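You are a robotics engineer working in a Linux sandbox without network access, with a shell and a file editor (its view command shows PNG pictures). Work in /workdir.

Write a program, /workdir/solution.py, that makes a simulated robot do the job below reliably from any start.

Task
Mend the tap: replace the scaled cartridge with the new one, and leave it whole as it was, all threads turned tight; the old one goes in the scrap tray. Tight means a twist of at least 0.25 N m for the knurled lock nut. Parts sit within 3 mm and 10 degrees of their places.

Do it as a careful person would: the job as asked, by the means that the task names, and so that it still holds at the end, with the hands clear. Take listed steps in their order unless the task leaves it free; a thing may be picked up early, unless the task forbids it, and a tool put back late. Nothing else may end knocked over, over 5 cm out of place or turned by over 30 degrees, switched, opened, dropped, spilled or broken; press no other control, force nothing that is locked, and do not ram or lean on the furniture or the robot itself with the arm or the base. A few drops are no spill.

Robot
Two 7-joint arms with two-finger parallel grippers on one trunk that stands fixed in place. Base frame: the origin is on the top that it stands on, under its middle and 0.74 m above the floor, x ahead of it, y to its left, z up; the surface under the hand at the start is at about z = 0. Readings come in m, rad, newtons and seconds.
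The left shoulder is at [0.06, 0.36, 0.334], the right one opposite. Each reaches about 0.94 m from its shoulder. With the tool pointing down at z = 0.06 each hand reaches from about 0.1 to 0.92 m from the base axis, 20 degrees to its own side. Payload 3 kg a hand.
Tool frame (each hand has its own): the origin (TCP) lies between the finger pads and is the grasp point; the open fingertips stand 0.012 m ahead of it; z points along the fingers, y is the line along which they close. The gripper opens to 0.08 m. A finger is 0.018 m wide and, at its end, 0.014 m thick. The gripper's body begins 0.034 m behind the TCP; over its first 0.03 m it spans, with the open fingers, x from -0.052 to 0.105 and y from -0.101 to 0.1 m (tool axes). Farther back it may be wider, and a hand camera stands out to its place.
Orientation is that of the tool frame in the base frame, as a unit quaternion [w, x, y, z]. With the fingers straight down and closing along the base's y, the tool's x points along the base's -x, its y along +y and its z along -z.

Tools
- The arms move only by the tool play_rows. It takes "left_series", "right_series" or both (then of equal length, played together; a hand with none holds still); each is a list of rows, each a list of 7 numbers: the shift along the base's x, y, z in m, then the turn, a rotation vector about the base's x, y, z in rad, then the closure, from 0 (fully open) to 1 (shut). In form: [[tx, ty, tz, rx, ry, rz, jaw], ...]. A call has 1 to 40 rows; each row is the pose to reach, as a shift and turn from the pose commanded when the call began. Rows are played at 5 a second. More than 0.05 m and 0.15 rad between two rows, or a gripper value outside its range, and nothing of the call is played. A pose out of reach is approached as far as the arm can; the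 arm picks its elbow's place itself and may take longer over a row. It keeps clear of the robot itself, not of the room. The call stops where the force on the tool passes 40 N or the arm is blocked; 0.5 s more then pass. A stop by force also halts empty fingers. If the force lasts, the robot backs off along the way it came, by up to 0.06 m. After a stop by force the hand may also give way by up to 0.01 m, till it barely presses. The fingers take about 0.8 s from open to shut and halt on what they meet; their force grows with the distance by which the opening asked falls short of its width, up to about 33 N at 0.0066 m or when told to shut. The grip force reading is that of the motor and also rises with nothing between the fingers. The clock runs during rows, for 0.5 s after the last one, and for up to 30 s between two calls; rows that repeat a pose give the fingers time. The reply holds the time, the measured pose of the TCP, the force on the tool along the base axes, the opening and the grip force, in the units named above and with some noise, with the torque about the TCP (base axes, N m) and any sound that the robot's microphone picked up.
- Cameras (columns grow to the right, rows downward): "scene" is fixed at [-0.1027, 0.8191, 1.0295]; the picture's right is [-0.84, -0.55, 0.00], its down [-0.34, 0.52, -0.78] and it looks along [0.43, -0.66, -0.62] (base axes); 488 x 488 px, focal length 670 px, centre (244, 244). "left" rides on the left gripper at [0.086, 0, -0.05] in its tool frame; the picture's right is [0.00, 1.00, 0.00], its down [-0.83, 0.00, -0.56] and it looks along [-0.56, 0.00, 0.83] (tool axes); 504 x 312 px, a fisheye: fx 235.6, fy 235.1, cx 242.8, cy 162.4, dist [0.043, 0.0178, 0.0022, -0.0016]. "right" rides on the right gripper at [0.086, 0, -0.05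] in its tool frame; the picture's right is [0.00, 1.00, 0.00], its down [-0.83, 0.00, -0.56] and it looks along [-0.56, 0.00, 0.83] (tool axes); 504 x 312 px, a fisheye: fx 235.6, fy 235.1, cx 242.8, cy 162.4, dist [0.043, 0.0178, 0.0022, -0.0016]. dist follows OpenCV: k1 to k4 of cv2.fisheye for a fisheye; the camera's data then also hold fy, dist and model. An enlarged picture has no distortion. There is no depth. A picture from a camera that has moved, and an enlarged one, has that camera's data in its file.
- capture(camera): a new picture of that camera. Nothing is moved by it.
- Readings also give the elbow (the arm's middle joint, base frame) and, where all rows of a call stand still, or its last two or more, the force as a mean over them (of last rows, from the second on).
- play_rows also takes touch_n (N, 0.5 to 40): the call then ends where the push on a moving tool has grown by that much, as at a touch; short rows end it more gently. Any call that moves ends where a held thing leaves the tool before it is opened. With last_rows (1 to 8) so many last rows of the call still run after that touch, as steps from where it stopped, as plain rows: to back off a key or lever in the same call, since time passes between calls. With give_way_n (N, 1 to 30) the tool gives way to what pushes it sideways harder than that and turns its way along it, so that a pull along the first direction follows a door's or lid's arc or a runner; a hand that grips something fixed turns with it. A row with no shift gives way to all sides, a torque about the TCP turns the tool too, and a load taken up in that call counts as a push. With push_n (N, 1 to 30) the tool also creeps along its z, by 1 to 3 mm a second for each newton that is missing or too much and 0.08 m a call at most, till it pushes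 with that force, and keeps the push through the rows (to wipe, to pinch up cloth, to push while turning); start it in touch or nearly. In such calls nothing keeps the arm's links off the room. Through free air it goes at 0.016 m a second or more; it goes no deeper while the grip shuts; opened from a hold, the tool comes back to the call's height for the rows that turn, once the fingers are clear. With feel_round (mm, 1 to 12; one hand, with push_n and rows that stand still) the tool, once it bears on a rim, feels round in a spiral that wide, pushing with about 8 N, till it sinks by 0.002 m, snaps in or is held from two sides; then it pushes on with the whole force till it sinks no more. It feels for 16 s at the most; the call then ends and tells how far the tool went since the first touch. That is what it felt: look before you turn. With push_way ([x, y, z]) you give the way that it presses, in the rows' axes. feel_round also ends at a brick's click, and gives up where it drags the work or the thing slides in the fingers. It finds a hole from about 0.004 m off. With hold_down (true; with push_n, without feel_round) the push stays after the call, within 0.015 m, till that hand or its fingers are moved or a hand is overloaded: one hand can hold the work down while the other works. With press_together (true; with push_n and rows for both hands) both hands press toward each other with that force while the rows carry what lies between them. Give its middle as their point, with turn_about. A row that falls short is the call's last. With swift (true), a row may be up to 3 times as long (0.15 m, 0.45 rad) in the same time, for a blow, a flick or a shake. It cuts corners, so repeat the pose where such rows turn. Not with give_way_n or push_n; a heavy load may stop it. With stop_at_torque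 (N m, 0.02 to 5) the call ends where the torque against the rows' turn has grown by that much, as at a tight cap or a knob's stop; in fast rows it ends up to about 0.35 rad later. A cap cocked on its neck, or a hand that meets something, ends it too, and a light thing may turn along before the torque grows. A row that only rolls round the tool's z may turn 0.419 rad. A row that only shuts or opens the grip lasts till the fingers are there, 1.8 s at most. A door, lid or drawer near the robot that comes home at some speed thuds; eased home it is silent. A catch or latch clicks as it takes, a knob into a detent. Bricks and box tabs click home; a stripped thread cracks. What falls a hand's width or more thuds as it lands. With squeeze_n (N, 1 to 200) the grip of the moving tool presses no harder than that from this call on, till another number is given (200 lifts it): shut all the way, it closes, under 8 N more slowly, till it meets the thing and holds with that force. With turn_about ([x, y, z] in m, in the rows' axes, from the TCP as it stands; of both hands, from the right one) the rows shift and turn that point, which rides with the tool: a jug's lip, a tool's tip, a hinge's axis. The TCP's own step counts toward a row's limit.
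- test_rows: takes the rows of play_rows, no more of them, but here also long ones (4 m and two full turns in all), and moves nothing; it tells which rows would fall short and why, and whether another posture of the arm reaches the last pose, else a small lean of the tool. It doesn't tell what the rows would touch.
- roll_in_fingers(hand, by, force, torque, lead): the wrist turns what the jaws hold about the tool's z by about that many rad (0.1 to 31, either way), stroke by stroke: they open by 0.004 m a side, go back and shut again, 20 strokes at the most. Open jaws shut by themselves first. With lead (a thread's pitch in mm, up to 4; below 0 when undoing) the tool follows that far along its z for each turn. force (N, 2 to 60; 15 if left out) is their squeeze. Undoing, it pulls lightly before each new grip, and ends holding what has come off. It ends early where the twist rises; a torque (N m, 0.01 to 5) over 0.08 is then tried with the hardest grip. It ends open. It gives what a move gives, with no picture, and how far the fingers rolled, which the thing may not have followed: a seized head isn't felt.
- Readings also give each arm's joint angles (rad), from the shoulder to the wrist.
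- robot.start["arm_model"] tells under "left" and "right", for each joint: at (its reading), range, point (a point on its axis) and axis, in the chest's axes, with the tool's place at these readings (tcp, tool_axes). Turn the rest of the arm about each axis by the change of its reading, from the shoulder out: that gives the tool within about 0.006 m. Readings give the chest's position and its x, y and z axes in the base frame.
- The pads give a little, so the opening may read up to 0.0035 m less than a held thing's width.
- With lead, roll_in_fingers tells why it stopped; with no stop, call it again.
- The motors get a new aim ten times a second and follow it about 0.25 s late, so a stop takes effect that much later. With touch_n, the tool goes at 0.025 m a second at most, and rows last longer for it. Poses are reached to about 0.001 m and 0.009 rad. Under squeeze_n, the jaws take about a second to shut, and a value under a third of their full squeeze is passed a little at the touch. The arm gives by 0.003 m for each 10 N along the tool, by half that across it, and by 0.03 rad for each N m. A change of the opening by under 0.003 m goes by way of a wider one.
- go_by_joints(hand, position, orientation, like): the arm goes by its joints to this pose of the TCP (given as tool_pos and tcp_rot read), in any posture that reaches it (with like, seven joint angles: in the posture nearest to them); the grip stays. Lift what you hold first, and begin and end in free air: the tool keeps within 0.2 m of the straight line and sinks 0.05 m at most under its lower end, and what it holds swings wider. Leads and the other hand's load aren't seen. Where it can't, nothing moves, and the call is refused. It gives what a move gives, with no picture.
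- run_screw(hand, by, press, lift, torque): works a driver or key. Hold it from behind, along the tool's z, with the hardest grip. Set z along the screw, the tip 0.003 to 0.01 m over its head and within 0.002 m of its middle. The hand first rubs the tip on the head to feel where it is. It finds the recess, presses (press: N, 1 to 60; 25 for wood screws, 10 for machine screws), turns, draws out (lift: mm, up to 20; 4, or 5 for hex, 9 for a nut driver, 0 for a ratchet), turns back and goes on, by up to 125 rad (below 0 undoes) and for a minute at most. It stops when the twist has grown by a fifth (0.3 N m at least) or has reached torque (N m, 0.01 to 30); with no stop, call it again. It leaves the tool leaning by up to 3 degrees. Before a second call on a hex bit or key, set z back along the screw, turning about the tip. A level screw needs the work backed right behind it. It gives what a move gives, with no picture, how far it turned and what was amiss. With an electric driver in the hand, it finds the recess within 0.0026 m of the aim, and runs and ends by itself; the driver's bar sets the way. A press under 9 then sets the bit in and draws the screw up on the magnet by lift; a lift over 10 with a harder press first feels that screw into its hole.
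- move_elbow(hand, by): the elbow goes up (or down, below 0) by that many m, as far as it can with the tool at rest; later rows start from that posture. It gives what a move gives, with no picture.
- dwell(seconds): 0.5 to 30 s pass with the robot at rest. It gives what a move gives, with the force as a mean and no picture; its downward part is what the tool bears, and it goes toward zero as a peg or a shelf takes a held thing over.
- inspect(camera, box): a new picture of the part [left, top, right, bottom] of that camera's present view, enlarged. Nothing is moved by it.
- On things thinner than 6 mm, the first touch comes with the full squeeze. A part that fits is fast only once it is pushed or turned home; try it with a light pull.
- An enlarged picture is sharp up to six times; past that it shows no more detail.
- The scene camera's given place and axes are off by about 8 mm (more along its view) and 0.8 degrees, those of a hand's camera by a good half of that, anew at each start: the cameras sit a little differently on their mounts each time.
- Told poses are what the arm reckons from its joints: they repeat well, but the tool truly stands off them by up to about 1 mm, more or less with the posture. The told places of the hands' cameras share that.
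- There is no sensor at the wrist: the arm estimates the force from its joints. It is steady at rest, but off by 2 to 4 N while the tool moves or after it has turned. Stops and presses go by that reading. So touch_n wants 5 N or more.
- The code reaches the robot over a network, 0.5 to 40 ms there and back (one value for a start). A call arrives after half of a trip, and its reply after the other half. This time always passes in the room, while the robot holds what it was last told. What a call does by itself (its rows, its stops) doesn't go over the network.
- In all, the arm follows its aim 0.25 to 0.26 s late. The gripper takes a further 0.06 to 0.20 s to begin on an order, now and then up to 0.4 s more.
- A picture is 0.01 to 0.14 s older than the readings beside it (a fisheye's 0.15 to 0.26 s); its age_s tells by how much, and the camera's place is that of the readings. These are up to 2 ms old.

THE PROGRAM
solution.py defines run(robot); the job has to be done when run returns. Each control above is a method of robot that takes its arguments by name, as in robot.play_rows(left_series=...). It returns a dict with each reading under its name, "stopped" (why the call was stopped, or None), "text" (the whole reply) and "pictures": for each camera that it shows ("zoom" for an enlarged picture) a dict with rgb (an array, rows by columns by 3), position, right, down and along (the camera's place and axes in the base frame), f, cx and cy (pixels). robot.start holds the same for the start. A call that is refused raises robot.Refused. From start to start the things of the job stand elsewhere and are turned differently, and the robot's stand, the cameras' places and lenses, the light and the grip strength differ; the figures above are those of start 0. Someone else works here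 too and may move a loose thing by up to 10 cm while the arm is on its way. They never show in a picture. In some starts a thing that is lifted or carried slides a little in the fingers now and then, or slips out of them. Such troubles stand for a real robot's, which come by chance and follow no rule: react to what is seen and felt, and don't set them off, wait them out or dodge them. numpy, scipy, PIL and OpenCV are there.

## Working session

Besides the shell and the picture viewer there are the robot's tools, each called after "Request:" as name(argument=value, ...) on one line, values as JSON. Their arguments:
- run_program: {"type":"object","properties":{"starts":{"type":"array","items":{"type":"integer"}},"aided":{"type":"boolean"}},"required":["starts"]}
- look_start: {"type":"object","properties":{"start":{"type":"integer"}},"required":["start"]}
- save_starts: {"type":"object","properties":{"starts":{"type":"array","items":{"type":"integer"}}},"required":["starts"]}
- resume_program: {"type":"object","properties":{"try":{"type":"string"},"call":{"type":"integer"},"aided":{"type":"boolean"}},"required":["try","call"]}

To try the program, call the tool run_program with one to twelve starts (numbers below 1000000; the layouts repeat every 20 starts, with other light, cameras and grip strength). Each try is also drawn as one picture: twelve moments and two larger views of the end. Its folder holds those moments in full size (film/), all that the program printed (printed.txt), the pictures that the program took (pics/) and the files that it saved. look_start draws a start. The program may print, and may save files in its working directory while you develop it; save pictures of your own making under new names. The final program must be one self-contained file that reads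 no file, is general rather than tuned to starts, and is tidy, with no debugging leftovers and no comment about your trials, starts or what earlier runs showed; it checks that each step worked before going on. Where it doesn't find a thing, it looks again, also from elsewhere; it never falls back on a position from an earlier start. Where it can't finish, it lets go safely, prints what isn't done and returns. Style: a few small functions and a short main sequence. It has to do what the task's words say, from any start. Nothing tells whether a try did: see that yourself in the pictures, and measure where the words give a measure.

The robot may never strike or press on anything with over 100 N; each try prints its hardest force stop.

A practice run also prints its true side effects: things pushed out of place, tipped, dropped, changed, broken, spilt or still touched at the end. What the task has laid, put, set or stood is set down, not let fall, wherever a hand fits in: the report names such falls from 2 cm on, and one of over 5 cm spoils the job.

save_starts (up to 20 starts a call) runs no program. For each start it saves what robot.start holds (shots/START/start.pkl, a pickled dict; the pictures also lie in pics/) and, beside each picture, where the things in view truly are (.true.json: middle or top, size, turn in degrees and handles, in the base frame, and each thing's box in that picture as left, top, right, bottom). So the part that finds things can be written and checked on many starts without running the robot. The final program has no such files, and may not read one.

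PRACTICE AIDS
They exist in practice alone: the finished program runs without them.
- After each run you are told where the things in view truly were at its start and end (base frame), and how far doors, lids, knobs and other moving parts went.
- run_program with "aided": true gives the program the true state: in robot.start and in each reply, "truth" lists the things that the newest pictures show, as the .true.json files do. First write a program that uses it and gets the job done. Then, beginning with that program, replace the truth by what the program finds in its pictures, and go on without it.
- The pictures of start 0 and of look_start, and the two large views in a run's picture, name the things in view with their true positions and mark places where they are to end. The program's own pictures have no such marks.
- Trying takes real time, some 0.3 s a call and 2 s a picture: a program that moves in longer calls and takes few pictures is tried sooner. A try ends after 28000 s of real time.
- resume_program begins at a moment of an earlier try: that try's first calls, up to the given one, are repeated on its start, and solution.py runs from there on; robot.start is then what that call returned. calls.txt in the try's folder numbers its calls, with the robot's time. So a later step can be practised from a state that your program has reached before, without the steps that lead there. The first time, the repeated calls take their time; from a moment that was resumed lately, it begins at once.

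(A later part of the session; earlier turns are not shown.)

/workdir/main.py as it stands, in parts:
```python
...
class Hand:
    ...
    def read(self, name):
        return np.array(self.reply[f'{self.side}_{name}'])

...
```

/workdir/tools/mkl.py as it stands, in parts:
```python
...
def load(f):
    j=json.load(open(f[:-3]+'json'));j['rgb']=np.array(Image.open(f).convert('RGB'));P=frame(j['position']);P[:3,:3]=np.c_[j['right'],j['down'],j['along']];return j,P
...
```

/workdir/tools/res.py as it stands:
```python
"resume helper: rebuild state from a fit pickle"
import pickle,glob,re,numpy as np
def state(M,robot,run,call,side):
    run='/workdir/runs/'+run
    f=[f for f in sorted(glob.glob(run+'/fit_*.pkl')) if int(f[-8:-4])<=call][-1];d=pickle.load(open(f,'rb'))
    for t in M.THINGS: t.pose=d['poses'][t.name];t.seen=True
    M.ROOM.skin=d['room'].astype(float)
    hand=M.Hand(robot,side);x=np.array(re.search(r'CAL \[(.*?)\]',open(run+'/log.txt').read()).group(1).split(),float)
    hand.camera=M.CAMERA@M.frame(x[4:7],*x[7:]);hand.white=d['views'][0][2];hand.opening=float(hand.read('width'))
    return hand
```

```bash
cd /workdir && cat src/e_find.py src/f_job.py
```

```text
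# ----------------------------------------------------------------------------------- finding

GLIMPSED = 0.13     # the least score for a partly hidden thing right where it should be
LIKELY = 0.2        # the least score of a match that is believed
CERTAIN = 0.27      # the score at which a search ends


def best_of(fits):
    return max(fits, key=lambda pose_and_score: pose_and_score[1])


def withdraw(hand):
    hand.go(raised(hand.pose, HIGH - hand.pose[2, 3]), frame((0.33, 0.62 * hand.sign, HIGH)))


def set_tap(pose):
    TAP.pose, TAP.seen = pose, True
    for part in (OLD, *STACK):
        part.pose, part.seen = seat_of(part), True


def survey(hands):
    """Find the tap, the tray, the new cartridge and the clutter roughly, from high up."""
    views, found = [], {TAP: [], TRAY: [], NEW: []}
    for x in (0.42, 0.35, 0.28):
        for hand in hands:
            for y in (0.26, 0.05):
                hand.go(frame((x, y * hand.sign, HIGH), 0, STRAIGHT_DOWN))
                view = hand.look(moved(hand.pose @ CAMERA, 0.41 * Z), 0.33)
                views.append(view)
                for thing, fits in found.items():
                    fits.append(fit(thing, guesses(thing, [view], view.pose[:3, 3], 0.35, STANDING), [view], SLIDE, 8 * MM))
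            withdraw(hand)
        best = {thing: best_of(fits) for thing, fits in found.items()}
        if min(score for _, score in best.values()) > LIKELY:
            set_tap(best[TAP][0])
            TRAY.pose, NEW.pose = best[TRAY][0], best[NEW][0]
            ROOM.skin = np.vstack([ROOM.skin, find_clutter(views)])
            return
    raise Failed('the tap, the tray and the new cartridge were not all found')


def calibrate(hand):
    """Sight the lever's two dots from many sides to learn the tap's exact pose and how the camera sits on the hand."""
    def misses(unknown):
        camera, dots = CAMERA @ frame(unknown[4:7], *unknown[7:]), moved(frame(unknown[:3], unknown[3]), DOTS)
        seen = np.array([moved(inv(pose @ camera), dots) for pose in poses])
        return np.r_[np.ravel(seen[..., :2] - seen[..., 2:] * rays), 0.3 * unknown[2], 0.03 * unknown[4:7], 0.01 * unknown[7:]] / MM

    poses, rays, start = [], [], np.r_[TAP.pose[:3, 3], yaw_of(TAP.pose), np.zeros(6)]
    for x, y, z, turn, pitch in [(0, 0, 0.3, 0, 0), (0, 0, 0.2, 0, 0), (0, 0, 0.2, 1, 0), (0, 0, 0.2, 2, 0),
                                 (0, 0, 0.18, 1.6, 0), (0, 0.05, 0.19, 0, 0), (0, -0.05, 0.19, 0, 0),
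                                 (0.05, 0, 0.19, 0, 0), (0, 0, 0.19, 0, 0.4), (0, 0, 0.17, 0, 0)]:
        hand.go(frame(TAP.pose[:3, 3] + (x, y, z), -hand.sign * turn * np.pi / 2, pitch))
        dots = moved(TAP.pose, DOTS)
        view = hand.look(dots.mean(0), 0.03 if poses else 0.05)
        poses.append(hand.pose)
        rays.append((find_dots(view, dots) - view.centre) / view.f)
        rough = least_squares(misses, start, x_scale=MM, loss='soft_l1', f_scale=0.2)
        solved = least_squares(misses, rough.x, x_scale=MM, loss='cauchy', f_scale=0.3)
        set_tap(frame((*solved.x[:2], 0), solved.x[3]))
    print('CAL', solved.x.round(4), norm(solved.fun[:40].reshape(-1, 4), axis=1).round(2))  #dbg
    if np.median(abs(solved.fun)) > 0.3:
        raise Failed('the dots on the lever were not seen clearly')
    hand.camera = CAMERA @ frame(solved.x[4:7], *solved.x[7:])


def hover(hand, eye, pitch=STRAIGHT_DOWN):
    """Bring the camera to this place, or as near to it as the arm's reach and the things below allow."""
    hand.opening, points = OPEN, obstacles()
    goal = frame((np.clip(eye[0], 0.12, TAP.pose[0, 3] + 0.1), *eye[1:]), 0, pitch) @ frame(-CAMERA[:3, 3])
    reach = hand.reach(goal[:3, 3])
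    goal[:2, 3] = hand.shoulder + (goal[:2, 3] - hand.shoulder) * np.clip(reach, 0.3, 0.66) / reach
    goals = [raised(goal, height - goal[2, 3]) for height in [*np.arange(goal[2, 3], HIGH, 0.02), HIGH]]
    travel(hand, next((pose for pose in goals if is_clear(hand, raised(pose, -0.03), points)), goals[-1]))


def confirm(hand, thing):
    """Look whether the thing is about where it should be; correct its pose and return by how much."""
    view = hand.look(thing.place, thing.radius + 0.015)
    pose, score = fit(thing, thing.pose, [view], SLIDE)
    shift = norm((pose - thing.pose)[:3, 3])
    thing.seen = score > (GLIMPSED if shift < 1.2 * MM else LIKELY)
    DBG('confirm', thing, pose, score, [view])  #dbg
    if thing.seen:
        thing.pose = pose
    return shift


def examine(hand, thing, place):
    """Look at this place from three sides for the thing, however it lies; its likeliest pose there, and the score."""
    views = []
    for aside in ((0.02, 0.09), (-0.09, 0), (0.02, -0.09)):
        hover(hand, place + (*aside, 0.2), 0.4)
        views.append(hand.look(place, thing.radius + 0.045))
    pose, score = pose_in(views, thing, place)
    DBG('examine', thing, pose, score, views, place)  #dbg
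    return pose, score


def is_possible(thing, poses):
    """Whether the thing may be at these poses: not inside the tap, nor where another part is."""
    middles = poses[..., :3, :3] @ thing.middle + poses[..., :3, 3]
    others = [other for other in (TAP, *PARTS) if other.seen and other is not thing]
    room = np.min([gaps(other.boxes, moved(inv(other.pose), middles)) for other in others], 0)
    return (room > 0.2 * np.ptp(thing.box, axis=0).min()) | (middles[..., 2] > thing.seat + thing.middle[2] - 6 * MM)


def pose_in(views, thing, place):
    """The pose near this place that fits the views best, and its score; a plain upright one is preferred."""
    def best(free, *starts):
        starts = np.vstack(starts)
        pose, _ = fit(thing, starts[is_possible(thing, starts)], views, free)
        pose, score = fit(thing, turned(pose, 72 if thing.alike else 1), views, free, 2 * MM)
        return raised(pose, -moved(pose, thing.skin)[:, 2].min(initial=0)), score * is_possible(thing, pose)

    for view in views:
        for fixture in {TAP, TRAY} - {thing}:
            view.rub_out(fixture)
    upright, score = best(SLIDE, seats(thing), guesses(thing, views, place, 0.05, STANDING))
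    fits = [(upright, 1.2 * score)]
    if thing is not TRAY:
        fits += [best(ANYHOW, guesses(thing, views, place, 0.05, FALLEN)),
                 best(ANYHOW, seats(thing), [upright], guesses(thing, views, place, 0.05, TUMBLED, obstacles(thing)))]
    print('   kinds', np.round([f[1] for f in fits], 2), end='')  #dbg
    pose, score = best_of(fits)
    if thing in REVERSIBLE and tilt_of(pose) > 2:
        pose = pose @ frame(2 * thing.middle, roll=np.pi)
    return pose, score


def spot(hand, thing, centre):
    """Look from above at the free table round this centre; the place of what is most like the thing, and its score."""
    hover(hand, (centre[0] + 0.08, centre[1], 0.42))
    view = hand.look(centre, 0.2)
    poses = np.vstack([guesses(thing, [view], centre, 0.2, turns) for turns in (STANDING, FALLEN)])
    free = distance_across(obstacles(thing), poses[:, :3, :3] @ thing.middle + poses[:, :3, 3]) > 8 * MM
    pose, score = fit(thing, poses[free], [view], SLIDE, 6 * MM)
    DBG('wide', thing, pose, score, [view])  #dbg
    return moved(pose, thing.middle), score


def likely_places(hand, thing):
    """Where to look for a lost thing: where it was, then wherever something like it shows, then round the tap."""
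    last, doubtful = thing.place, []
    yield last * (1, 1, 0.8)
    tiles = sorted(grid((0.17, 0.4), (-0.45, -0.15, 0.15, 0.45), [0]), key=lambda tile: norm(tile - last))
    for centre in [last * (1, 1, 0), *tiles]:
        place, score = spot(hand, thing, centre)
        if score > CERTAIN:
            yield place
        else:
            doubtful.append((score, place))
    yield from moved(TAP.pose, grid((-0.05, 0.05), (-0.05, 0.05), [0.02]))
    yield from [place for _, place in sorted(doubtful, key=lambda sighting: -sighting[0])[:3]]


def search(hand, thing):
    """Find a thing that is not where it was."""
    pose, score = None, LIKELY
    for place in likely_places(hand, thing):
        pose, score = best_of([(pose, score), examine(hand, thing, place)])
        if score > CERTAIN:
            break
    if pose is None:
        raise Failed(f'the {thing.name} was not found')
    thing.pose, thing.seen = pose, True


def check_table(hand):
    """See that every loose thing is still in its place, and find those that are not."""
    loose = [thing for thing in (TRAY, *PARTS) if thing.seen and not is_on_tap(thing)]
    if loose:
        hover(hand, (0.3, np.mean([thing.place[1] for thing in loose]), 0.42))
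    for thing in loose:
        confirm(hand, thing)
    for thing in (thing for thing in loose if not thing.seen):
        hover(hand, (*thing.place[:2], 0.42))
        confirm(hand, thing)
    for thing in (thing for thing in (TRAY, *PARTS) if not thing.seen):
        search(hand, thing)


# ---------------------------------------------------------------------------------- handling

SLOW = 1.5 * MM     # a row's length where parts meet
NUT_GRIP = 0.1095   # the TCP's height while it turns the nut, with the palm just over the stem
TWIST = 0.32        # N m


def height_above(part, pose):
    """By how much the part has to rise from this pose to be over all that stands in or by it."""
    points, skin = obstacles(part), moved(pose, part.skin)
    return points[distance_across(skin, points) < 12 * MM, 2].max(initial=skin[:, 2].min()) - skin[:, 2].min()


def approach(hand, part, grasp):
    """Bring the open fingers round the part, once it's seen to lie still."""
    for _ in range(3):
        travel(hand, raised(part.pose @ grasp, 0.05))
        shift = confirm(hand, part)
        if shift < 2 * MM or not part.seen:
            break
    if shift > 2 * MM or not part.seen:
        raise Failed('it is not where it was')
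    hand.go_exactly(raised(part.pose @ grasp, 0.04))
    if not hand.go(part.pose @ grasp, step=2 * SLOW, touch_n=8):
        raise Failed('the hand met something on the way down')
    hand.go_exactly(part.pose @ grasp)


def lift(hand, part):
    """Draw the held part slowly up till it's free; if it stands under something, out from under that first."""
    points, skin, way = obstacles(part), moved(part.pose, part.skin), [raised(hand.pose, 3 * MM)]
    over = points[(distance_across(skin, points) < 5 * MM) & (points[:, 2] > part.place[2])]
    if len(over) and not is_on_tap(part):
        away = (part.place - over.mean(0)) * (1, 1, 0)
        way.append(frame(0.012 * away / norm(away)) @ way[0])
    if not hand.go(*way, raised(way[-1], height_above(part, part.pose) + 0.01), step=2 * SLOW):
        hand.load = None
        raise Failed(hand.reply['stopped'])


def pick(hand, part, hold, grasp):
    hand.opening = hold.opening
    part.tried.append(part.pose @ grasp)
    approach(hand, part, grasp)
    grasp = inv(part.pose) @ hand.pose
    centred = grasp @ frame(Y * moved(inv(grasp), hold.height * MM * Z))
    hand.grip(SHUT)
    if not hand.spans(hold):
        raise Failed('the fingers did not close on it')
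    hand.load, hand.hold, hand.grasp, part.tried = part, hold, centred, []
    lift(hand, part)


def check_grip(hand):
    """See whether the part has slid or turned in the fingers, and allow for that."""
    part = hand.load
    view = hand.look(moved(hand.pose @ inv(hand.grasp), part.middle), part.radius + 0.015)
    part.pose = hand.pose @ inv(hand.grasp)
    if not hand.spans(hand.hold):
        raise Failed('it is no longer in the fingers')
    slips = [frame(-z * Z, 0, pitch) for z, pitch in grid(np.arange(0, 9, 2) * MM, np.arange(-0.4, 0.41, 0.1))]
    pose, score = fit(part, hand.pose @ slips @ inv(hand.grasp), [view], ANYHOW, 2 * MM)
    DBG('in hand', part, pose, score, [view])  #dbg
    slip = inv(hand.pose) @ pose @ hand.grasp
    shift, turn = slip[:3, 3] * (1, 0, 1), Rotation.from_matrix(slip[:3, :3]).as_euler('ZYX') * (not hand.hold.square, 1, 0)
    if score > LIKELY:
        hand.grasp = hand.grasp @ inv(frame(shift * (abs(shift) > 2 * MM), *turn * (abs(turn) > 0.045)))


def put(hand, target):
    """Lower the held part to the target till it bears there, and let go."""
    part, entry = hand.load, height_above(hand.load, target) + 8 * MM
    on_tap = target[2, 3] > 0.06
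    travel(hand, raised(target @ hand.grasp, entry + 0.01))
    check_grip(hand)
    goal = target @ hand.grasp
    hand.go_exactly(raised(goal, entry))
    for _ in range(3):
        hand.go(raised(goal, -8 * MM), step=SLOW, touch_n=(25 if part is DOME else 10) if on_tap else 6)
        print('   put', part.name, ((hand.pose - goal)[:3, 3] / MM).round(1), hand.read('wrist_force'))  #dbg
        if not hand.spans(hand.hold):
            raise Failed('it is no longer in the fingers')
        if (hand.pose - goal)[2, 3] < 4 * MM:
            hand.grip(hand.hold.opening)
            hand.load, part.pose = None, target
            return
        if not on_tap:
            ROOM.skin = np.vstack([ROOM.skin, target[:3, 3]])
            raise Failed('something is in its way')
        hand.play([hand.pose] * 6, push_n=10, feel_round=3, push_way=[0, 0, -1])
    raise Failed('it did not go all the way down')


def step_back(hand, part):
    """Lift the open hand off the part and see that it stays."""
    hand.go(raised(hand.pose, 0.05), step=0.01)
    if confirm(hand, part) > 2 * MM and is_on_tap(part) or not part.seen:
        raise Failed('it did not stay where it was put')


def carry(hand, part, targets):
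    """Take the part to one of the targets, if there is a way to."""
    chosen = plan(hand, part, targets, grasps(part))
    if chosen:
        hold, grasp, target = chosen
        print('PLAN', part.name, hold.height, *[np.r_[p[:3, 3], hand.coordinates(p)[3:]].round(3) for p in (part.pose @ grasp, target @ grasp)], 'room %.1f cost %.2f' % (plan.info[0] / MM, plan.info[1]))  #dbg
        pick(hand, part, hold, grasp)
        put(hand, target)
        step_back(hand, part)
    return bool(chosen)


def park(hand, part):
    """Stand the part on a free spot of the table; if it's upside down, lay it on its side first."""
    if tilt_of(part.pose) > 2:
        carry(hand, part, on_its_side(part, parking_places(hand, part)))
    if not carry(hand, part, parking_places(hand, part)):
        raise Failed('there is no way to grip it')


def deliver(hand, part, targets):
    """Take the part to one of the targets; stand it somewhere handier first if it lies or stands awkwardly."""
    for _ in range(2):
        if is_upright(part) and carry(hand, part, targets):
            return
        park(hand, part)
    raise Failed('there is no way to take it to its place')


def grip_nut(hand, yaw):
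    """Take hold of the nut with the wrist this far from the middle of its range."""
    hand.grip(NUT.holds[0].opening + 4 * MM)
    goal = frame(TAP.pose[:3, 3] + NUT_GRIP * Z, hand.middle_yaw(TAP.pose) + yaw)
    hand.go(goal, turn=0.3, swift=True)
    hand.go_exactly(goal)
    hand.grip(SHUT)
    if not hand.spans(NUT.holds[0]):
        raise Failed('the fingers did not close on it')


def run_nut(hand, turns):
    """Run the nut along its thread, stroke by stroke; anticlockwise undoes it."""
    strokes = int(np.ceil(abs(turns) * np.pi / SWING))
    for _ in range(strokes):
        grip_nut(hand, -np.pi * turns / strokes)
        place = TAP.pose[:3, 3] + (NUT_GRIP + THREAD_PITCH * turns / strokes) * Z
        if not hand.go(frame(place, hand.middle_yaw(TAP.pose) + np.pi * turns / strokes), turn=0.22, swift=True):
            raise Failed(hand.reply['stopped'])


def twist_reached(hand):
    grip_nut(hand, 1.5)
    hand.reply = hand.robot.roll_in_fingers(hand=hand.side, by=3, force=25, torque=TWIST, lead=THREAD_PITCH / MM)
    print('   twist', TRUE(NUT))  #dbg
    return 'torque asked for' in (hand.reply['stopped'] or '')


def let_go(hand):
    """Get the hand free and clear; set down what it still holds."""
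    hand.rest()
    part = hand.load
    if part:
        part.pose = hand.pose @ inv(hand.grasp)
    if part and hand.spans(hand.hold):
        lift(hand, part)
        part.pose = hand.pose @ inv(hand.grasp)
        chosen = plan(hand, part, parking_places(hand, part), [(0, hand.hold, hand.grasp)])
        if not chosen:
            raise Failed('there is nowhere to set it down')
        put(hand, chosen[2])
    elif hand.opening == SHUT and hand.read('width') > 3 * MM:
        hand.grip(hand.read('width') + 0.01)
    hand.load = None
    if hand.pose[2, 3] < 0.25:
        hand.go(raised(hand.pose, 0.07), step=0.01)


# --------------------------------------------------------------------------------------- job

def nut_is_down():
    return norm((NUT.pose - seat_of(NUT))[:3, 3]) < 3 * MM


def take_off(hand, part):
    if part is NUT and nut_is_down():
        hand.opening = OPEN
        approach(hand, NUT, frame((NUT_GRIP - NUT.pose[2, 3]) * Z, -yaw_of(NUT.pose)))
        run_nut(hand, THREAD_TURNS + 1)
        hand.grip(OPEN)
        NUT.pose = raised(seat_of(NUT), THREAD_TURNS * THREAD_PITCH)
        step_back(hand, NUT)
    if is_on_tap(part):
        park(hand, part)


def scrap(hand, part):
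    deliver(hand, part, tray_places(hand))


def put_on(hand, part):
    seat = raised(seat_of(part), THREAD_TURNS * THREAD_PITCH * (part is NUT))
    deliver(hand, part, turned(seat, part.alike or 12))


def tighten(hand, nut):
    hand.opening = OPEN
    approach(hand, nut, frame((NUT_GRIP - nut.pose[2, 3]) * Z, -yaw_of(nut.pose)))
    if not nut_is_down():
        run_nut(hand, 0.25 - THREAD_TURNS)
    tight = any(twist_reached(hand) and twist_reached(hand) for _ in range(6))
    hand.grip(OPEN)
    nut.pose = seat_of(nut)
    step_back(hand, nut)
    if not tight:
        raise Failed('it did not get tight')


def awkwardness(hand):
    """How far the work is from the middle of this hand's reach; the tap counts most."""
    return max(abs(hand.reach(thing.pose[:3, 3]) - 0.53) + 0.03 * (thing is TAP) for thing in (TAP, TRAY, NEW))


def persist(hand, step, part):
    """Do the step; after a mishap, look how things lie and do it again."""
    for attempt in range(6):
        try:
            print('STEP', step.__name__, part.name, hand.robot.n, hand.reply['time_s'])  #dbg
            if attempt:
                let_go(hand)
            check_table(hand)
            return step(hand, part)
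        except Failed as mishap:
            print(f'{part.name}: {mishap}')
            part.seen = False
    raise Failed(f'gave up on the {part.name}')


def run(robot):
    hands = [Hand(robot, side) for side in ('left', 'right')]
    steps = [*((take_off, part) for part in STACK[::-1]), (scrap, OLD), *((put_on, part) for part in (NEW, *STACK))]
    steps.insert(steps.index((put_on, NUT)) + 1, (tighten, NUT))
    try:
        for hand in hands:
            withdraw(hand)
        survey(hands)
        hand = min(hands, key=awkwardness)
        calibrate(hand)
        while steps:
            persist(hand, *steps[0])
            del steps[0]
    except (Failed, robot.Refused) as reason:
        print(f'Stopped: {reason}. Not done:', ', '.join(f'{step.__name__} {part.name}' for step, part in steps))
    for hand in hands:
        with suppress(Failed):
            let_go(hand)
        withdraw(hand)
```

```bash
cd /workdir && cat dbg.py spy.py tools/ed.py tools/lg.sh tools/show.py; ls runs | tail -20; ls runs/027_start52 | head; ls runs/027_start52/pics | head
```

```text
"""dev harness: runs main.py with truth logging; saves every fit's views as fit_NNN.pkl"""
import sys,pickle,numpy as np,time,shutil,importlib.util,os
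from spy import logged
def go(robot,fn=None):
    shutil.copy('/workdir/main.py','prog.py');sys.path.insert(0,os.getcwd());import prog as M
    def job(spy):
        init=M.View.__init__
        def vinit(s,picture,pose,white,distance): init(s,picture,pose,white,distance);s.args=(picture,pose,white,distance)
        M.View.__init__=vinit
        def TRUE(t):
            q=spy.T.get(t.name);return q and (q['centre'],q['yaw']+90,q['tilt'])
        def DBG(tag,t,pose,score,views,place=None):
            q=spy.T.get(t.name);mid=M.moved(pose,t.middle);d=(pose-t.pose)[:3,3]*1000
            e='' if not q else 'err %s yaw %.0f tilt %d'%(((mid-q['centre'])*1000).round(1),np.degrees(M.wrap(M.yaw_of(pose)-np.radians(q['yaw']+90*(t is not M.TRAY)),2*np.pi/(t.alike or 1))),q['tilt'])
            print('  %d %s %s %.2f shift %s yaw %.1f tilt %.1f | %s'%(spy.n,tag,t.name,score,d.round(1),np.degrees(M.wrap(M.yaw_of(pose)-M.yaw_of(t.pose))),np.degrees(M.tilt_of(pose)),e))
            pickle.dump(dict(tag=tag,name=t.name,pose=pose,score=score,views=[v.args for v in views],place=place,truth=dict(spy.T),poses={x.name:x.pose for x in M.THINGS},room=M.ROOM.skin.astype('f4'),read={a:b for a,b in spy.read.items() if a not in('pictures','truth','text','arm_model')}),open('fit_%04d.pkl'%spy.n,'wb'))
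        M.DBG,M.TRUE=DBG,TRUE
        (fn or (lambda M,r:M.run(r)))(M,spy)
    logged(job,robot,False)
"""dev wrapper: logs truth changes, stores pictures with truth + readings"""
import numpy as np, pickle, os, time
from scipy.spatial.transform import Rotation as Rot
SKIP=('tool box','tool box lid','scrap')
class Spy:
    def __init__(s,robot,save=True):
        s.robot=robot;s.cost={};s.t0=time.time();s.start=robot.start;s.Refused=robot.Refused;s.n=0;s.T={};s.read=robot.start;s.tag='';s.rel={};s.save=save;s.shots=[];s.rest={}
        s.note(robot.start,'start')
    def note(s,r,name):
        if 'left_tool_pos' in r: s.read=r
        ex=[l for l in r['text'].split('\n') if not l.startswith(('left_','right_','chest','time_s','stops so','taken')) and 'joints allow' not in l and 'every row is' not in l and 'f, cx' not in l and 'as much as was asked' not in l]
        if ex and not os.environ.get('Q'): print('   !!',s.n,ex)
        for t in r.get('truth') or []:
            n=t['name']
            if (n=='thrust ring' and 0.04<max(s.read['left_width']*(s.read['left_gripper_force']>8),s.read['right_width']*(s.read['right_gripper_force']>8))) or n in SKIP or 'centre' not in t or 'yaw' not in t: continue
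            s.T[n]=t;c=np.array(t['centre'])
            held=None
            for d in('left','right'):
                p=np.array(s.read[d+'_tool_pos'])
                if s.read[d+'_gripper_force']>8 and s.read[d+'_width']>0.003 and np.linalg.norm(p-c)<0.06: held=d
            old=s.rest.get(n);s.rest.setdefault(n,t)
            moved=old is not None and (np.abs(c-old['centre']).max()>0.0025 or abs((t['yaw']-old['yaw']+180)%360-180)>6 or abs(t['tilt']-old['tilt'])>3)
            if held:
                R=Rot.from_quat(s.read[held+'_tcp_rot'],scalar_first=True);yaw=(R*Rot.from_quat([0,1,0,0]).inv()).as_euler('ZYX',degrees=True)[0]
                rel=np.r_[R.inv().apply(c-s.read[held+'_tool_pos'])*1000,(t['yaw']+90-yaw+180)%360-180,t['tilt']]
                if n in s.rel and moved:
                    d=rel-s.rel[n];d[3]=(d[3]+180)%360-180
                    if np.abs(d[:3]).max()>1.6 or (abs(d[3])>2.5 and 'nut' not in n) or abs(d[4])>1.5: print('   ~~',s.n,s.read['time_s'],n,'in hand',s.rel[n].round(1),'->',rel.round(1),'at',t['centre']);s.rel[n]=rel
                elif n not in s.rel or not s.T[n].get('m'): s.rel[n]=rel
            else:
                was=s.rel.pop(n,None)
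                if moved: print('   **',s.n,s.read['time_s'],n,'LOST' if was is not None else 'MOVED',old['centre'],old['yaw'],'->',t['centre'],t['yaw'],'tilt',t['tilt'])
            if moved: s.rest[n]=t
        if s.save and name!='start':
            for k,p in r.get('pictures',{}).items():
                pickle.dump(dict(pic=p,tag=s.tag,truth=dict(s.T),read={a:b for a,b in s.read.items() if a not in('pictures','truth','text','arm_model')}),open('shot_%03d.pkl'%s.n,'wb'))
    def __getattr__(s,name):
        def f(**k):
            t=time.time();r=getattr(s.robot,name)(**k);c=s.cost.setdefault(name,[0,0]);c[0]+=1;c[1]+=time.time()-t;s.n+=1;s.note(r,name);return r
        return f
np.set_printoptions(suppress=True,linewidth=200)

def logged(fn,robot,save=True):
    import contextlib,traceback
    with open('log.txt','w',buffering=1) as f, contextlib.redirect_stdout(f):
        spy=Spy(robot,save)
        try: fn(spy)
        except Exception: traceback.print_exc(file=f)
        print('TIME',round(time.time()-spy.t0),{k:(a,round(b)) for k,(a,b) in spy.cost.items()})
        print('FINAL',{n:(t['centre'],t['yaw'],t['tilt']) for n,t in spy.T.items()})
import os;os.chdir('/workdir')
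def sub(f,a,b):
    s=open(f).read();assert a in s,(f,a);open(f,'w').write(s.replace(a,b))
def between(f,a,b,new):
    s=open(f).read();i=s.index(a);j=s.index(b,i) if b else len(s);open(f,'w').write(s[:i]+new+s[j:])
A,B,C,D,E,F=['src/'+x+'.py' for x in('a_model','b_vision','c_hand','d_plan','e_find','f_job')]
#!/bin/bash
# brief log: mishaps only
for d in "$@"; do echo "== $d"; grep -vE "^ +[0-9]+ (confirm|in hand|wide)|^STEP|^PLAN|^   put|kinds|^FINAL|LOST|heard: (pop|snap)|twist|tap lever in hand|\[.hardest" $d/log.txt | cut -c1-${W:-190} | head -${N:-25}; done
"show.py run regex: saved fits drawn on their first view"
import sys;sys.path.insert(0,'/workdir/tools')
from ft import *
ims=[];lab=[]
for a in sys.argv[1:]:
    run,pat=a.split('=')
    for d in fits(run,pat):
        for v in d['V']: ims.append(draw(v,d['t'],d['pose']));lab.append(d['id']+' '+d['tag']+' %.2f'%d['score'])
sheet(ims,lab,cols=4 if len(ims)<=12 else 6,size=380 if len(ims)<=12 else 260)
025_start6
025_start7
025_start8
026_start24
026_start25
026_start26
026_start31
026_start32
026_start35
026_start36
026_start38
027_start20
027_start34
027_start44
027_start45
027_start46
027_start51
027_start52
027_start55
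028_start52
__pycache__
calls.txt
film
film.png
fit_0055.pkl
fit_0064.pkl
fit_0068.pkl
fit_0080.pkl
fit_0088.pkl
fit_0091.pkl
000_left.json
000_left.png
000_right.json
000_right.png
000_scene.json
000_scene.png
006_zoom.json
006_zoom.png
010_zoom.json
010_zoom.png
```

```bash
cd /workdir && cat runs/027_start52/pics/000_left.json; python - <<'E'
import re
s=open('tools/res.py').read()
s=s.replace("    hand=M.Hand(robot,side)","""    import json;from PIL import Image
    pics=robot.start.setdefault('pictures',{})
    for sd in('left','right'):
        j=json.load(open(run+'/pics/000_%s.json'%sd));j['rgb']=np.array(Image.open(run+'/pics/000_%s.png'%sd));pics[sd]=j
    hand=M.Hand(robot,side)""")
open('tools/res.py','w').write(s)
E
sed -n '450,520p' runs/027_start52/calls.txt | cut -c1-220; grep -n -A60 'STEP tighten' runs/027_start52/log.txt | cut -c1-260 | head -70
```

```text
{"position": [0.4675, 0.3725, 0.4068], "right": [-0.0008, 1.0, -0.0007], "down": [0.8279, 0.001, 0.5609], "along": [0.5609, -0.0002, -0.8279], "f": 235.6, "cx": 242.8, "cy": 162.4, "fy": 235.1, "dist": [0.043, 0.0178, 0.0022, -0.0016], "model": "fisheye", "age_s": 0.224}450 595.9 s inspect
451 596.0 s inspect
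452 596.1 s inspect
453 599.7 s play_rows
454 600.7 s dwell
455 600.7 s inspect
456 601.6 s play_rows
457 602.3 s play_rows
458 603.0 s play_rows
459 606.3 s play_rows
460 607.0 s play_rows
461 607.7 s play_rows
462 608.4 s play_rows
463 609.4 s play_rows
464 610.3 s play_rows
465 611.0 s play_rows
466 611.7 s play_rows
467 612.4 s play_rows
468 613.8 s play_rows
469 618.3 s play_rows
470 620.1 s play_rows
471 623.6 s play_rows
472 624.3 s play_rows
473 625.0 s play_rows
474 625.7 s play_rows
475 627.4 s play_rows
476 631.0 s play_rows
477 632.0 s dwell
478 633.4 s play_rows
479 635.3 s play_rows
480 642.1 s play_rows
481 643.1 s dwell
482 643.1 s inspect
483 643.2 s inspect
484 643.4 s inspect
485 643.6 s inspect
486 643.7 s inspect
487 643.9 s inspect
488 647.6 s play_rows
489 648.6 s dwell
490 648.6 s inspect
491 650.5 s play_rows
492 651.5 s dwell
493 651.5 s inspect
494 653.3 s play_rows
495 654.3 s dwell
496 654.3 s inspect
497 659.7 s play_rows
498 660.7 s dwell
499 660.7 s inspect
500 661.8 s play_rows
501 662.5 s play_rows
502 663.2 s play_rows
503 666.5 s play_rows
504 667.2 s play_rows
505 668.1 s play_rows
506 668.8 s play_rows
507 669.5 s play_rows
508 670.3 s play_rows
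509 671.0 s play_rows
510 672.4 s play_rows
511 689.4 s roll_in_fingers
512 690.3 s play_rows
513 691.6 s play_rows
514 692.3 s play_rows
515 693.0 s play_rows
516 693.7 s play_rows
517 695.3 s play_rows
518 699.8 s roll_in_fingers
519 700.9 s play_rows
520 702.5 s play_rows
142:STEP tighten knurled lock nut 444 591.0
143-  447 confirm scrap tray 0.47 shift [0.1 0.1 0. ] yaw 0.1 tilt 0.0 | err [-0.   0.1 -0.2] yaw -0 tilt 0
144-  448 confirm scaled cartridge 0.35 shift [-0.1  0.1  0. ] yaw 0.1 tilt 0.0 | err [-0.5 -0.3 -0.7] yaw -1 tilt 0
145-  449 confirm heat limit ring 0.52 shift [-0.1 -0.   0. ] yaw 0.0 tilt 0.0 | err [-0.5 -0.6 -0.6] yaw -0 tilt 0
146-  450 confirm dome cover 0.37 shift [0.3 0.  0. ] yaw 0.0 tilt 0.0 | err [-0.3 -0.1 -0.3] yaw -0 tilt 0
147-  451 confirm stem adapter 0.53 shift [ 0.   0.1 -0. ] yaw -0.3 tilt 0.0 | err [-0.1  0.5 -0.1] yaw 0 tilt 0
148-  452 confirm tap lever 0.39 shift [0.2 0.  0. ] yaw -0.1 tilt 0.0 | err [ 0.4 -0.5  0.3] yaw -0 tilt 0
149-  455 confirm knurled lock nut 0.34 shift [0.2 0.1 0. ] yaw 0.0 tilt 0.0 | err [-0.2  0.3 -0. ] yaw 10 tilt 0
150-   !! 476 ['stopped in row 16 (left hand): the force on the tool passed its limit at 40 N (the readings are from after the stop); the commanded pose is now the measured one']
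151-knurled lock nut: stopped in row 16 (left hand): the force on the tool passed its limit at 40 N (the readings are from after the stop); the commanded pose is now the measured one
152:STEP tighten knurled lock nut 476 631.0
153-  482 confirm scrap tray 0.49 shift [-0.   0.1  0. ] yaw 0.0 tilt 0.0 | err [-0.1  0.2 -0.2] yaw -0 tilt 0
154-  483 confirm scaled cartridge 0.34 shift [0. 0. 0.] yaw 0.0 tilt 0.0 | err [-0.5 -0.3 -0.7] yaw -1 tilt 0
155-  484 confirm heat limit ring 0.52 shift [0.1 0.1 0. ] yaw 0.0 tilt 0.0 | err [-0.4 -0.5 -0.6] yaw -0 tilt 0
156-  485 confirm dome cover 0.39 shift [-0.2  0.   0. ] yaw 0.0 tilt 0.0 | err [-0.5 -0.1 -0.3] yaw -0 tilt 0
157-  486 confirm stem adapter 0.51 shift [-0.  -0.1  0. ] yaw 0.6 tilt 0.0 | err [-0.2  0.4 -0.1] yaw 1 tilt 0
158-  487 confirm tap lever 0.39 shift [-0.1 -0.1  0. ] yaw -0.4 tilt 0.0 | err [ 0.3 -0.4  0.3] yaw -1 tilt 0
159-   kinds [0.29 0.   0.36]  496 examine knurled lock nut 0.36 shift [-0.1 -0.1 -1.7] yaw -0.0 tilt 0.4 | err [-0.2  0.1  0.2] yaw 73 tilt 0
160-  499 confirm knurled lock nut 0.34 shift [-0.2 -0.2  0. ] yaw 0.0 tilt 0.4 | err [-0.4 -0.1  0.2] yaw 73 tilt 0
161-   !! 511 ['fingers rolled: 3.002', 'strokes: 3']
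162-   ** 511 689.4 knurled lock nut LOST [0.275, 0.05, 0.096] -163.0 -> [0.275, 0.05, 0.095] 39.0 tilt 0
163-   twist ([0.275, 0.05, 0.095], 129.0, 0)
164-   !! 518 ['stopped: the force on the tool passed its limit at 40 N (the readings are from after the stop); the commanded pose is now the measured one', 'fingers rolled: 0.925', 'strokes: 2']
165-   twist ([0.275, 0.05, 0.095], 56.0, 0)
166-   !! 525 ['stopped: the force on the tool passed its limit at 51 N (the readings are from after the stop); the commanded pose is now the measured one', 'fingers rolled: 0.82', 'strokes: 3']
167-   twist ([0.275, 0.05, 0.095], 3.0, 0)
168-   !! 532 ['stopped: the force on the tool passed its limit at 40 N (the readings are from after the stop); the commanded pose is now the measured one', 'fingers rolled: 1.117', 'strokes: 2']
169-   twist ([0.275, 0.05, 0.095], -64.0, 0)
170-   !! 539 ['stopped: the force on the tool passed its limit at 40 N (the readings are from after the stop); the commanded pose is now the measured one', 'fingers rolled: 0.0', 'strokes: 0']
171-   twist ([0.275, 0.05, 0.095], -62.0, 0)
172-   !! 546 ['stopped: the force on the tool passed its limit at 40 N (the readings are from after the stop); the commanded pose is now the measured one', 'fingers rolled: 0.628', 'strokes: 2']
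173-   ~~ 546 742.4 knurled lock nut in hand [ -0.6  -0.1  14.5 -47.6   0. ] -> [ -1.7  -0.1  16.6 -48.    0. ] at [0.275, 0.05, 0.094]
174-   twist ([0.275, 0.05, 0.094], 261.0, 0)
175-  550 confirm knurled lock nut 0.30 shift [ 0.3 -0.4  0. ] yaw 0.0 tilt 0.0 | err [ 0.1 -0.3 -0.5] yaw 99 tilt 0
176-knurled lock nut: it did not get tight
177:STEP tighten knurled lock nut 550 747.2
178-  554 confirm scrap tray 0.48 shift [ 0.  -0.4  0. ] yaw 0.0 tilt 0.0 | err [-0.  -0.1 -0.2] yaw -0 tilt 0
179-  555 confirm scaled cartridge 0.35 shift [ 0.1 -0.3  0. ] yaw 0.7 tilt 0.0 | err [-0.4 -0.6 -0.7] yaw -0 tilt 0
180-  556 confirm heat limit ring 0.51 shift [-0.1 -0.1  0. ] yaw 0.0 tilt 0.0 | err [-0.6 -0.5 -0.6] yaw -0 tilt 0
181-  557 confirm dome cover 0.38 shift [ 0.2 -0.3  0. ] yaw 0.0 tilt 0.0 | err [-0.3 -0.4 -0.3] yaw -0 tilt 0
182-  558 confirm stem adapter 0.50 shift [-0.2 -0.   0. ] yaw -0.8 tilt 0.0 | err [-0.3  0.3 -0.1] yaw -0 tilt 0
183-  559 confirm tap lever 0.40 shift [0.2 0.1 0. ] yaw 0.4 tilt 0.0 | err [ 0.5 -0.5  0.3] yaw -0 tilt 0
184-   kinds [0.32 0.08 0.35]  568 examine knurled lock nut 0.35 shift [-0.5  0.2  1.2] yaw -104.3 tilt 0.4 | err [-0.2 -0.   0.7] yaw -5 tilt 0
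185-  571 confirm knurled lock nut 0.37 shift [-0.3  0.2  0. ] yaw 0.0 tilt 0.4 | err [-0.5  0.1  0.7] yaw -5 tilt 0
186-   !! 584 ['stopped: the force on the tool passed its limit at 40 N (the readings are from after the stop); the commanded pose is now the measured one', 'fingers rolled: 2.339', 'strokes: 4']
187-   twist ([0.275, 0.05, 0.094], 107.0, 0)
188-   !! 591 ['stopped: the force on the tool passed its limit at 40 N (the readings are from after the stop); the commanded pose is now the measured one', 'fingers rolled: 2.182', 'strokes: 3']
189-   ** 591 829.5 knurled lock nut LOST [0.275, 0.05, 0.094] 17.0 -> [0.275, 0.05, 0.093] -107.0 tilt 0
190-   twist ([0.275, 0.05, 0.093], -17.0, 0)
191-   !! 598 ['fingers rolled: 0.279', 'strokes: 3', 'stopped: the twist at the wrist rose to the torque asked for']
192-   twist ([0.275, 0.05, 0.093], -17.0, 0)
193-   !! 605 ['stopped: the force on the tool passed its limit at 40 N (the readings are from after the stop); the commanded pose is now the measured one', 'fingers rolled: 0.367', 'strokes: 1']
194-   twist ([0.275, 0.05, 0.093], -20.0, 0)
195-   !! 612 ['stopped: the force on the tool passed its limit at 40 N (the readings are from after the stop); the commanded pose is now the measured one', 'fingers rolled: 0.0', 'strokes: 0']
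196-   twist ([0.275, 0.05, 0.093], -20.0, 0)
197-   !! 617 ['stopped: the force on the tool passed its limit at 40 N (the readings are from after the stop); the commanded pose is now the measured one', 'fingers rolled: 0.0', 'strokes: 1']
198-   twist ([0.275, 0.05, 0.093], -21.0, 0)
199-   !! 624 ['fingers rolled: 0.227', 'strokes: 4', 'stopped: the twist at the wrist rose to the torque asked for']
200-   twist ([0.275, 0.05, 0.093], -17.0, 0)
201-   !! 628 ['stopped: the force on the tool passed its limit at 40 N (the readings are from after the stop); the commanded pose is now the measured one', 'fingers rolled: 0.0', 'strokes: 0']
202-   twist ([0.275, 0.05, 0.093], -17.0, 0)
203-  632 confirm knurled lock nut 0.37 shift [-0.3  0.   0. ] yaw 0.0 tilt 0.0 | err [-0.5  0.2  0.5] yaw 17 tilt 0
204-knurled lock nut: it did not get tight
205:STEP tighten knurled lock nut 632 909.4
206-  636 confirm scrap tray 0.48 shift [-0.5  0.4  0. ] yaw -0.2 tilt 0.0 | err [-0.5  0.2 -0.2] yaw -0 tilt 0
207-  637 confirm scaled cartridge 0.33 shift [-0.4  0.5  0. ] yaw -0.2 tilt 0.0 | err [-0.8 -0.1 -0.7] yaw -0 tilt 0
208-  638 confirm heat limit ring 0.52 shift [-0.4  0.2  0. ] yaw 0.0 tilt 0.0 | err [-0.9 -0.3 -0.6] yaw -0 tilt 0
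209-  639 confirm dome cover 0.38 shift [-0.6  0.3  0. ] yaw 0.0 tilt 0.0 | err [-0.9 -0.1 -0.3] yaw -0 tilt 0
210-  640 confirm stem adapter 0.51 shift [-0.4  0.1  0. ] yaw 0.4 tilt 0.0 | err [-0.7  0.4 -0.1] yaw 0 tilt 0
211-  641 confirm tap lever 0.39 shift [-0.8  0.  -0. ] yaw -0.2 tilt 0.0 | err [-0.4 -0.4  0.3] yaw -1 tilt 0
```

Request:
resume_program(try="027_start52", call=454, aided=true)

```text
start 52: the program ran to its end; ended at 766 s after 75 calls; force stops 1, the hardest at 40 N; side effects: none; picture: runs/029_start52/film.png
truly, at the start (base frame, m): new cartridge middle [0.21, 0.083, 0.037], turned -148.0 degrees; tap lever middle [0.249, 0.05, 0.14], turned -90.0 degrees; dome cover middle [0.275, 0.05, 0.1], turned -90.0 degrees; scrap top [0.243, -0.123, 0.004], turned -177.0 degrees; tool box lid middle [0.564, 0.57, 0.167], turned to -0.0 degrees (shut 0.0, open 105.0); leaflet middle [0.534, 0.092, 0.133], turned -78.0 degrees; tool box middle [0.565, 0.57, 0.062], turned -87.0 degrees
truly, at the end (base frame, m): new cartridge middle [0.274, 0.05, 0.102], turned -90.0 degrees; thrust ring middle [0.275, 0.051, 0.102], turned 85.0 degrees; heat limit ring middle [0.381, -0.16, 0.005], turned -90.0 degrees; stem adapter middle [0.38, -0.08, 0.011], turned -90.0 degrees; tap lever middle [0.394, -0.26, 0.012], turned -90.0 degrees; knurled lock nut middle [0.275, 0.05, 0.093], turned -113.0 degrees; dome cover middle [0.26, -0.26, 0.026], turned -90.0 degrees; scaled cartridge middle [0.243, -0.122, 0.041], turned -90.0 degrees; scrap top [0.243, -0.123, 0.004], turned -177.0 degrees; scrap tray middle [0.243, -0.123, 0.015], turned -177.0 degrees; leaflet middle [0.534, 0.092, 0.133], turned -78.0 degrees
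truly, parts that move: tool box lid turns from 0 (shut) to 105 (open) degrees: -0 at the start, -0 to -0 on the way, -0 at the end
```

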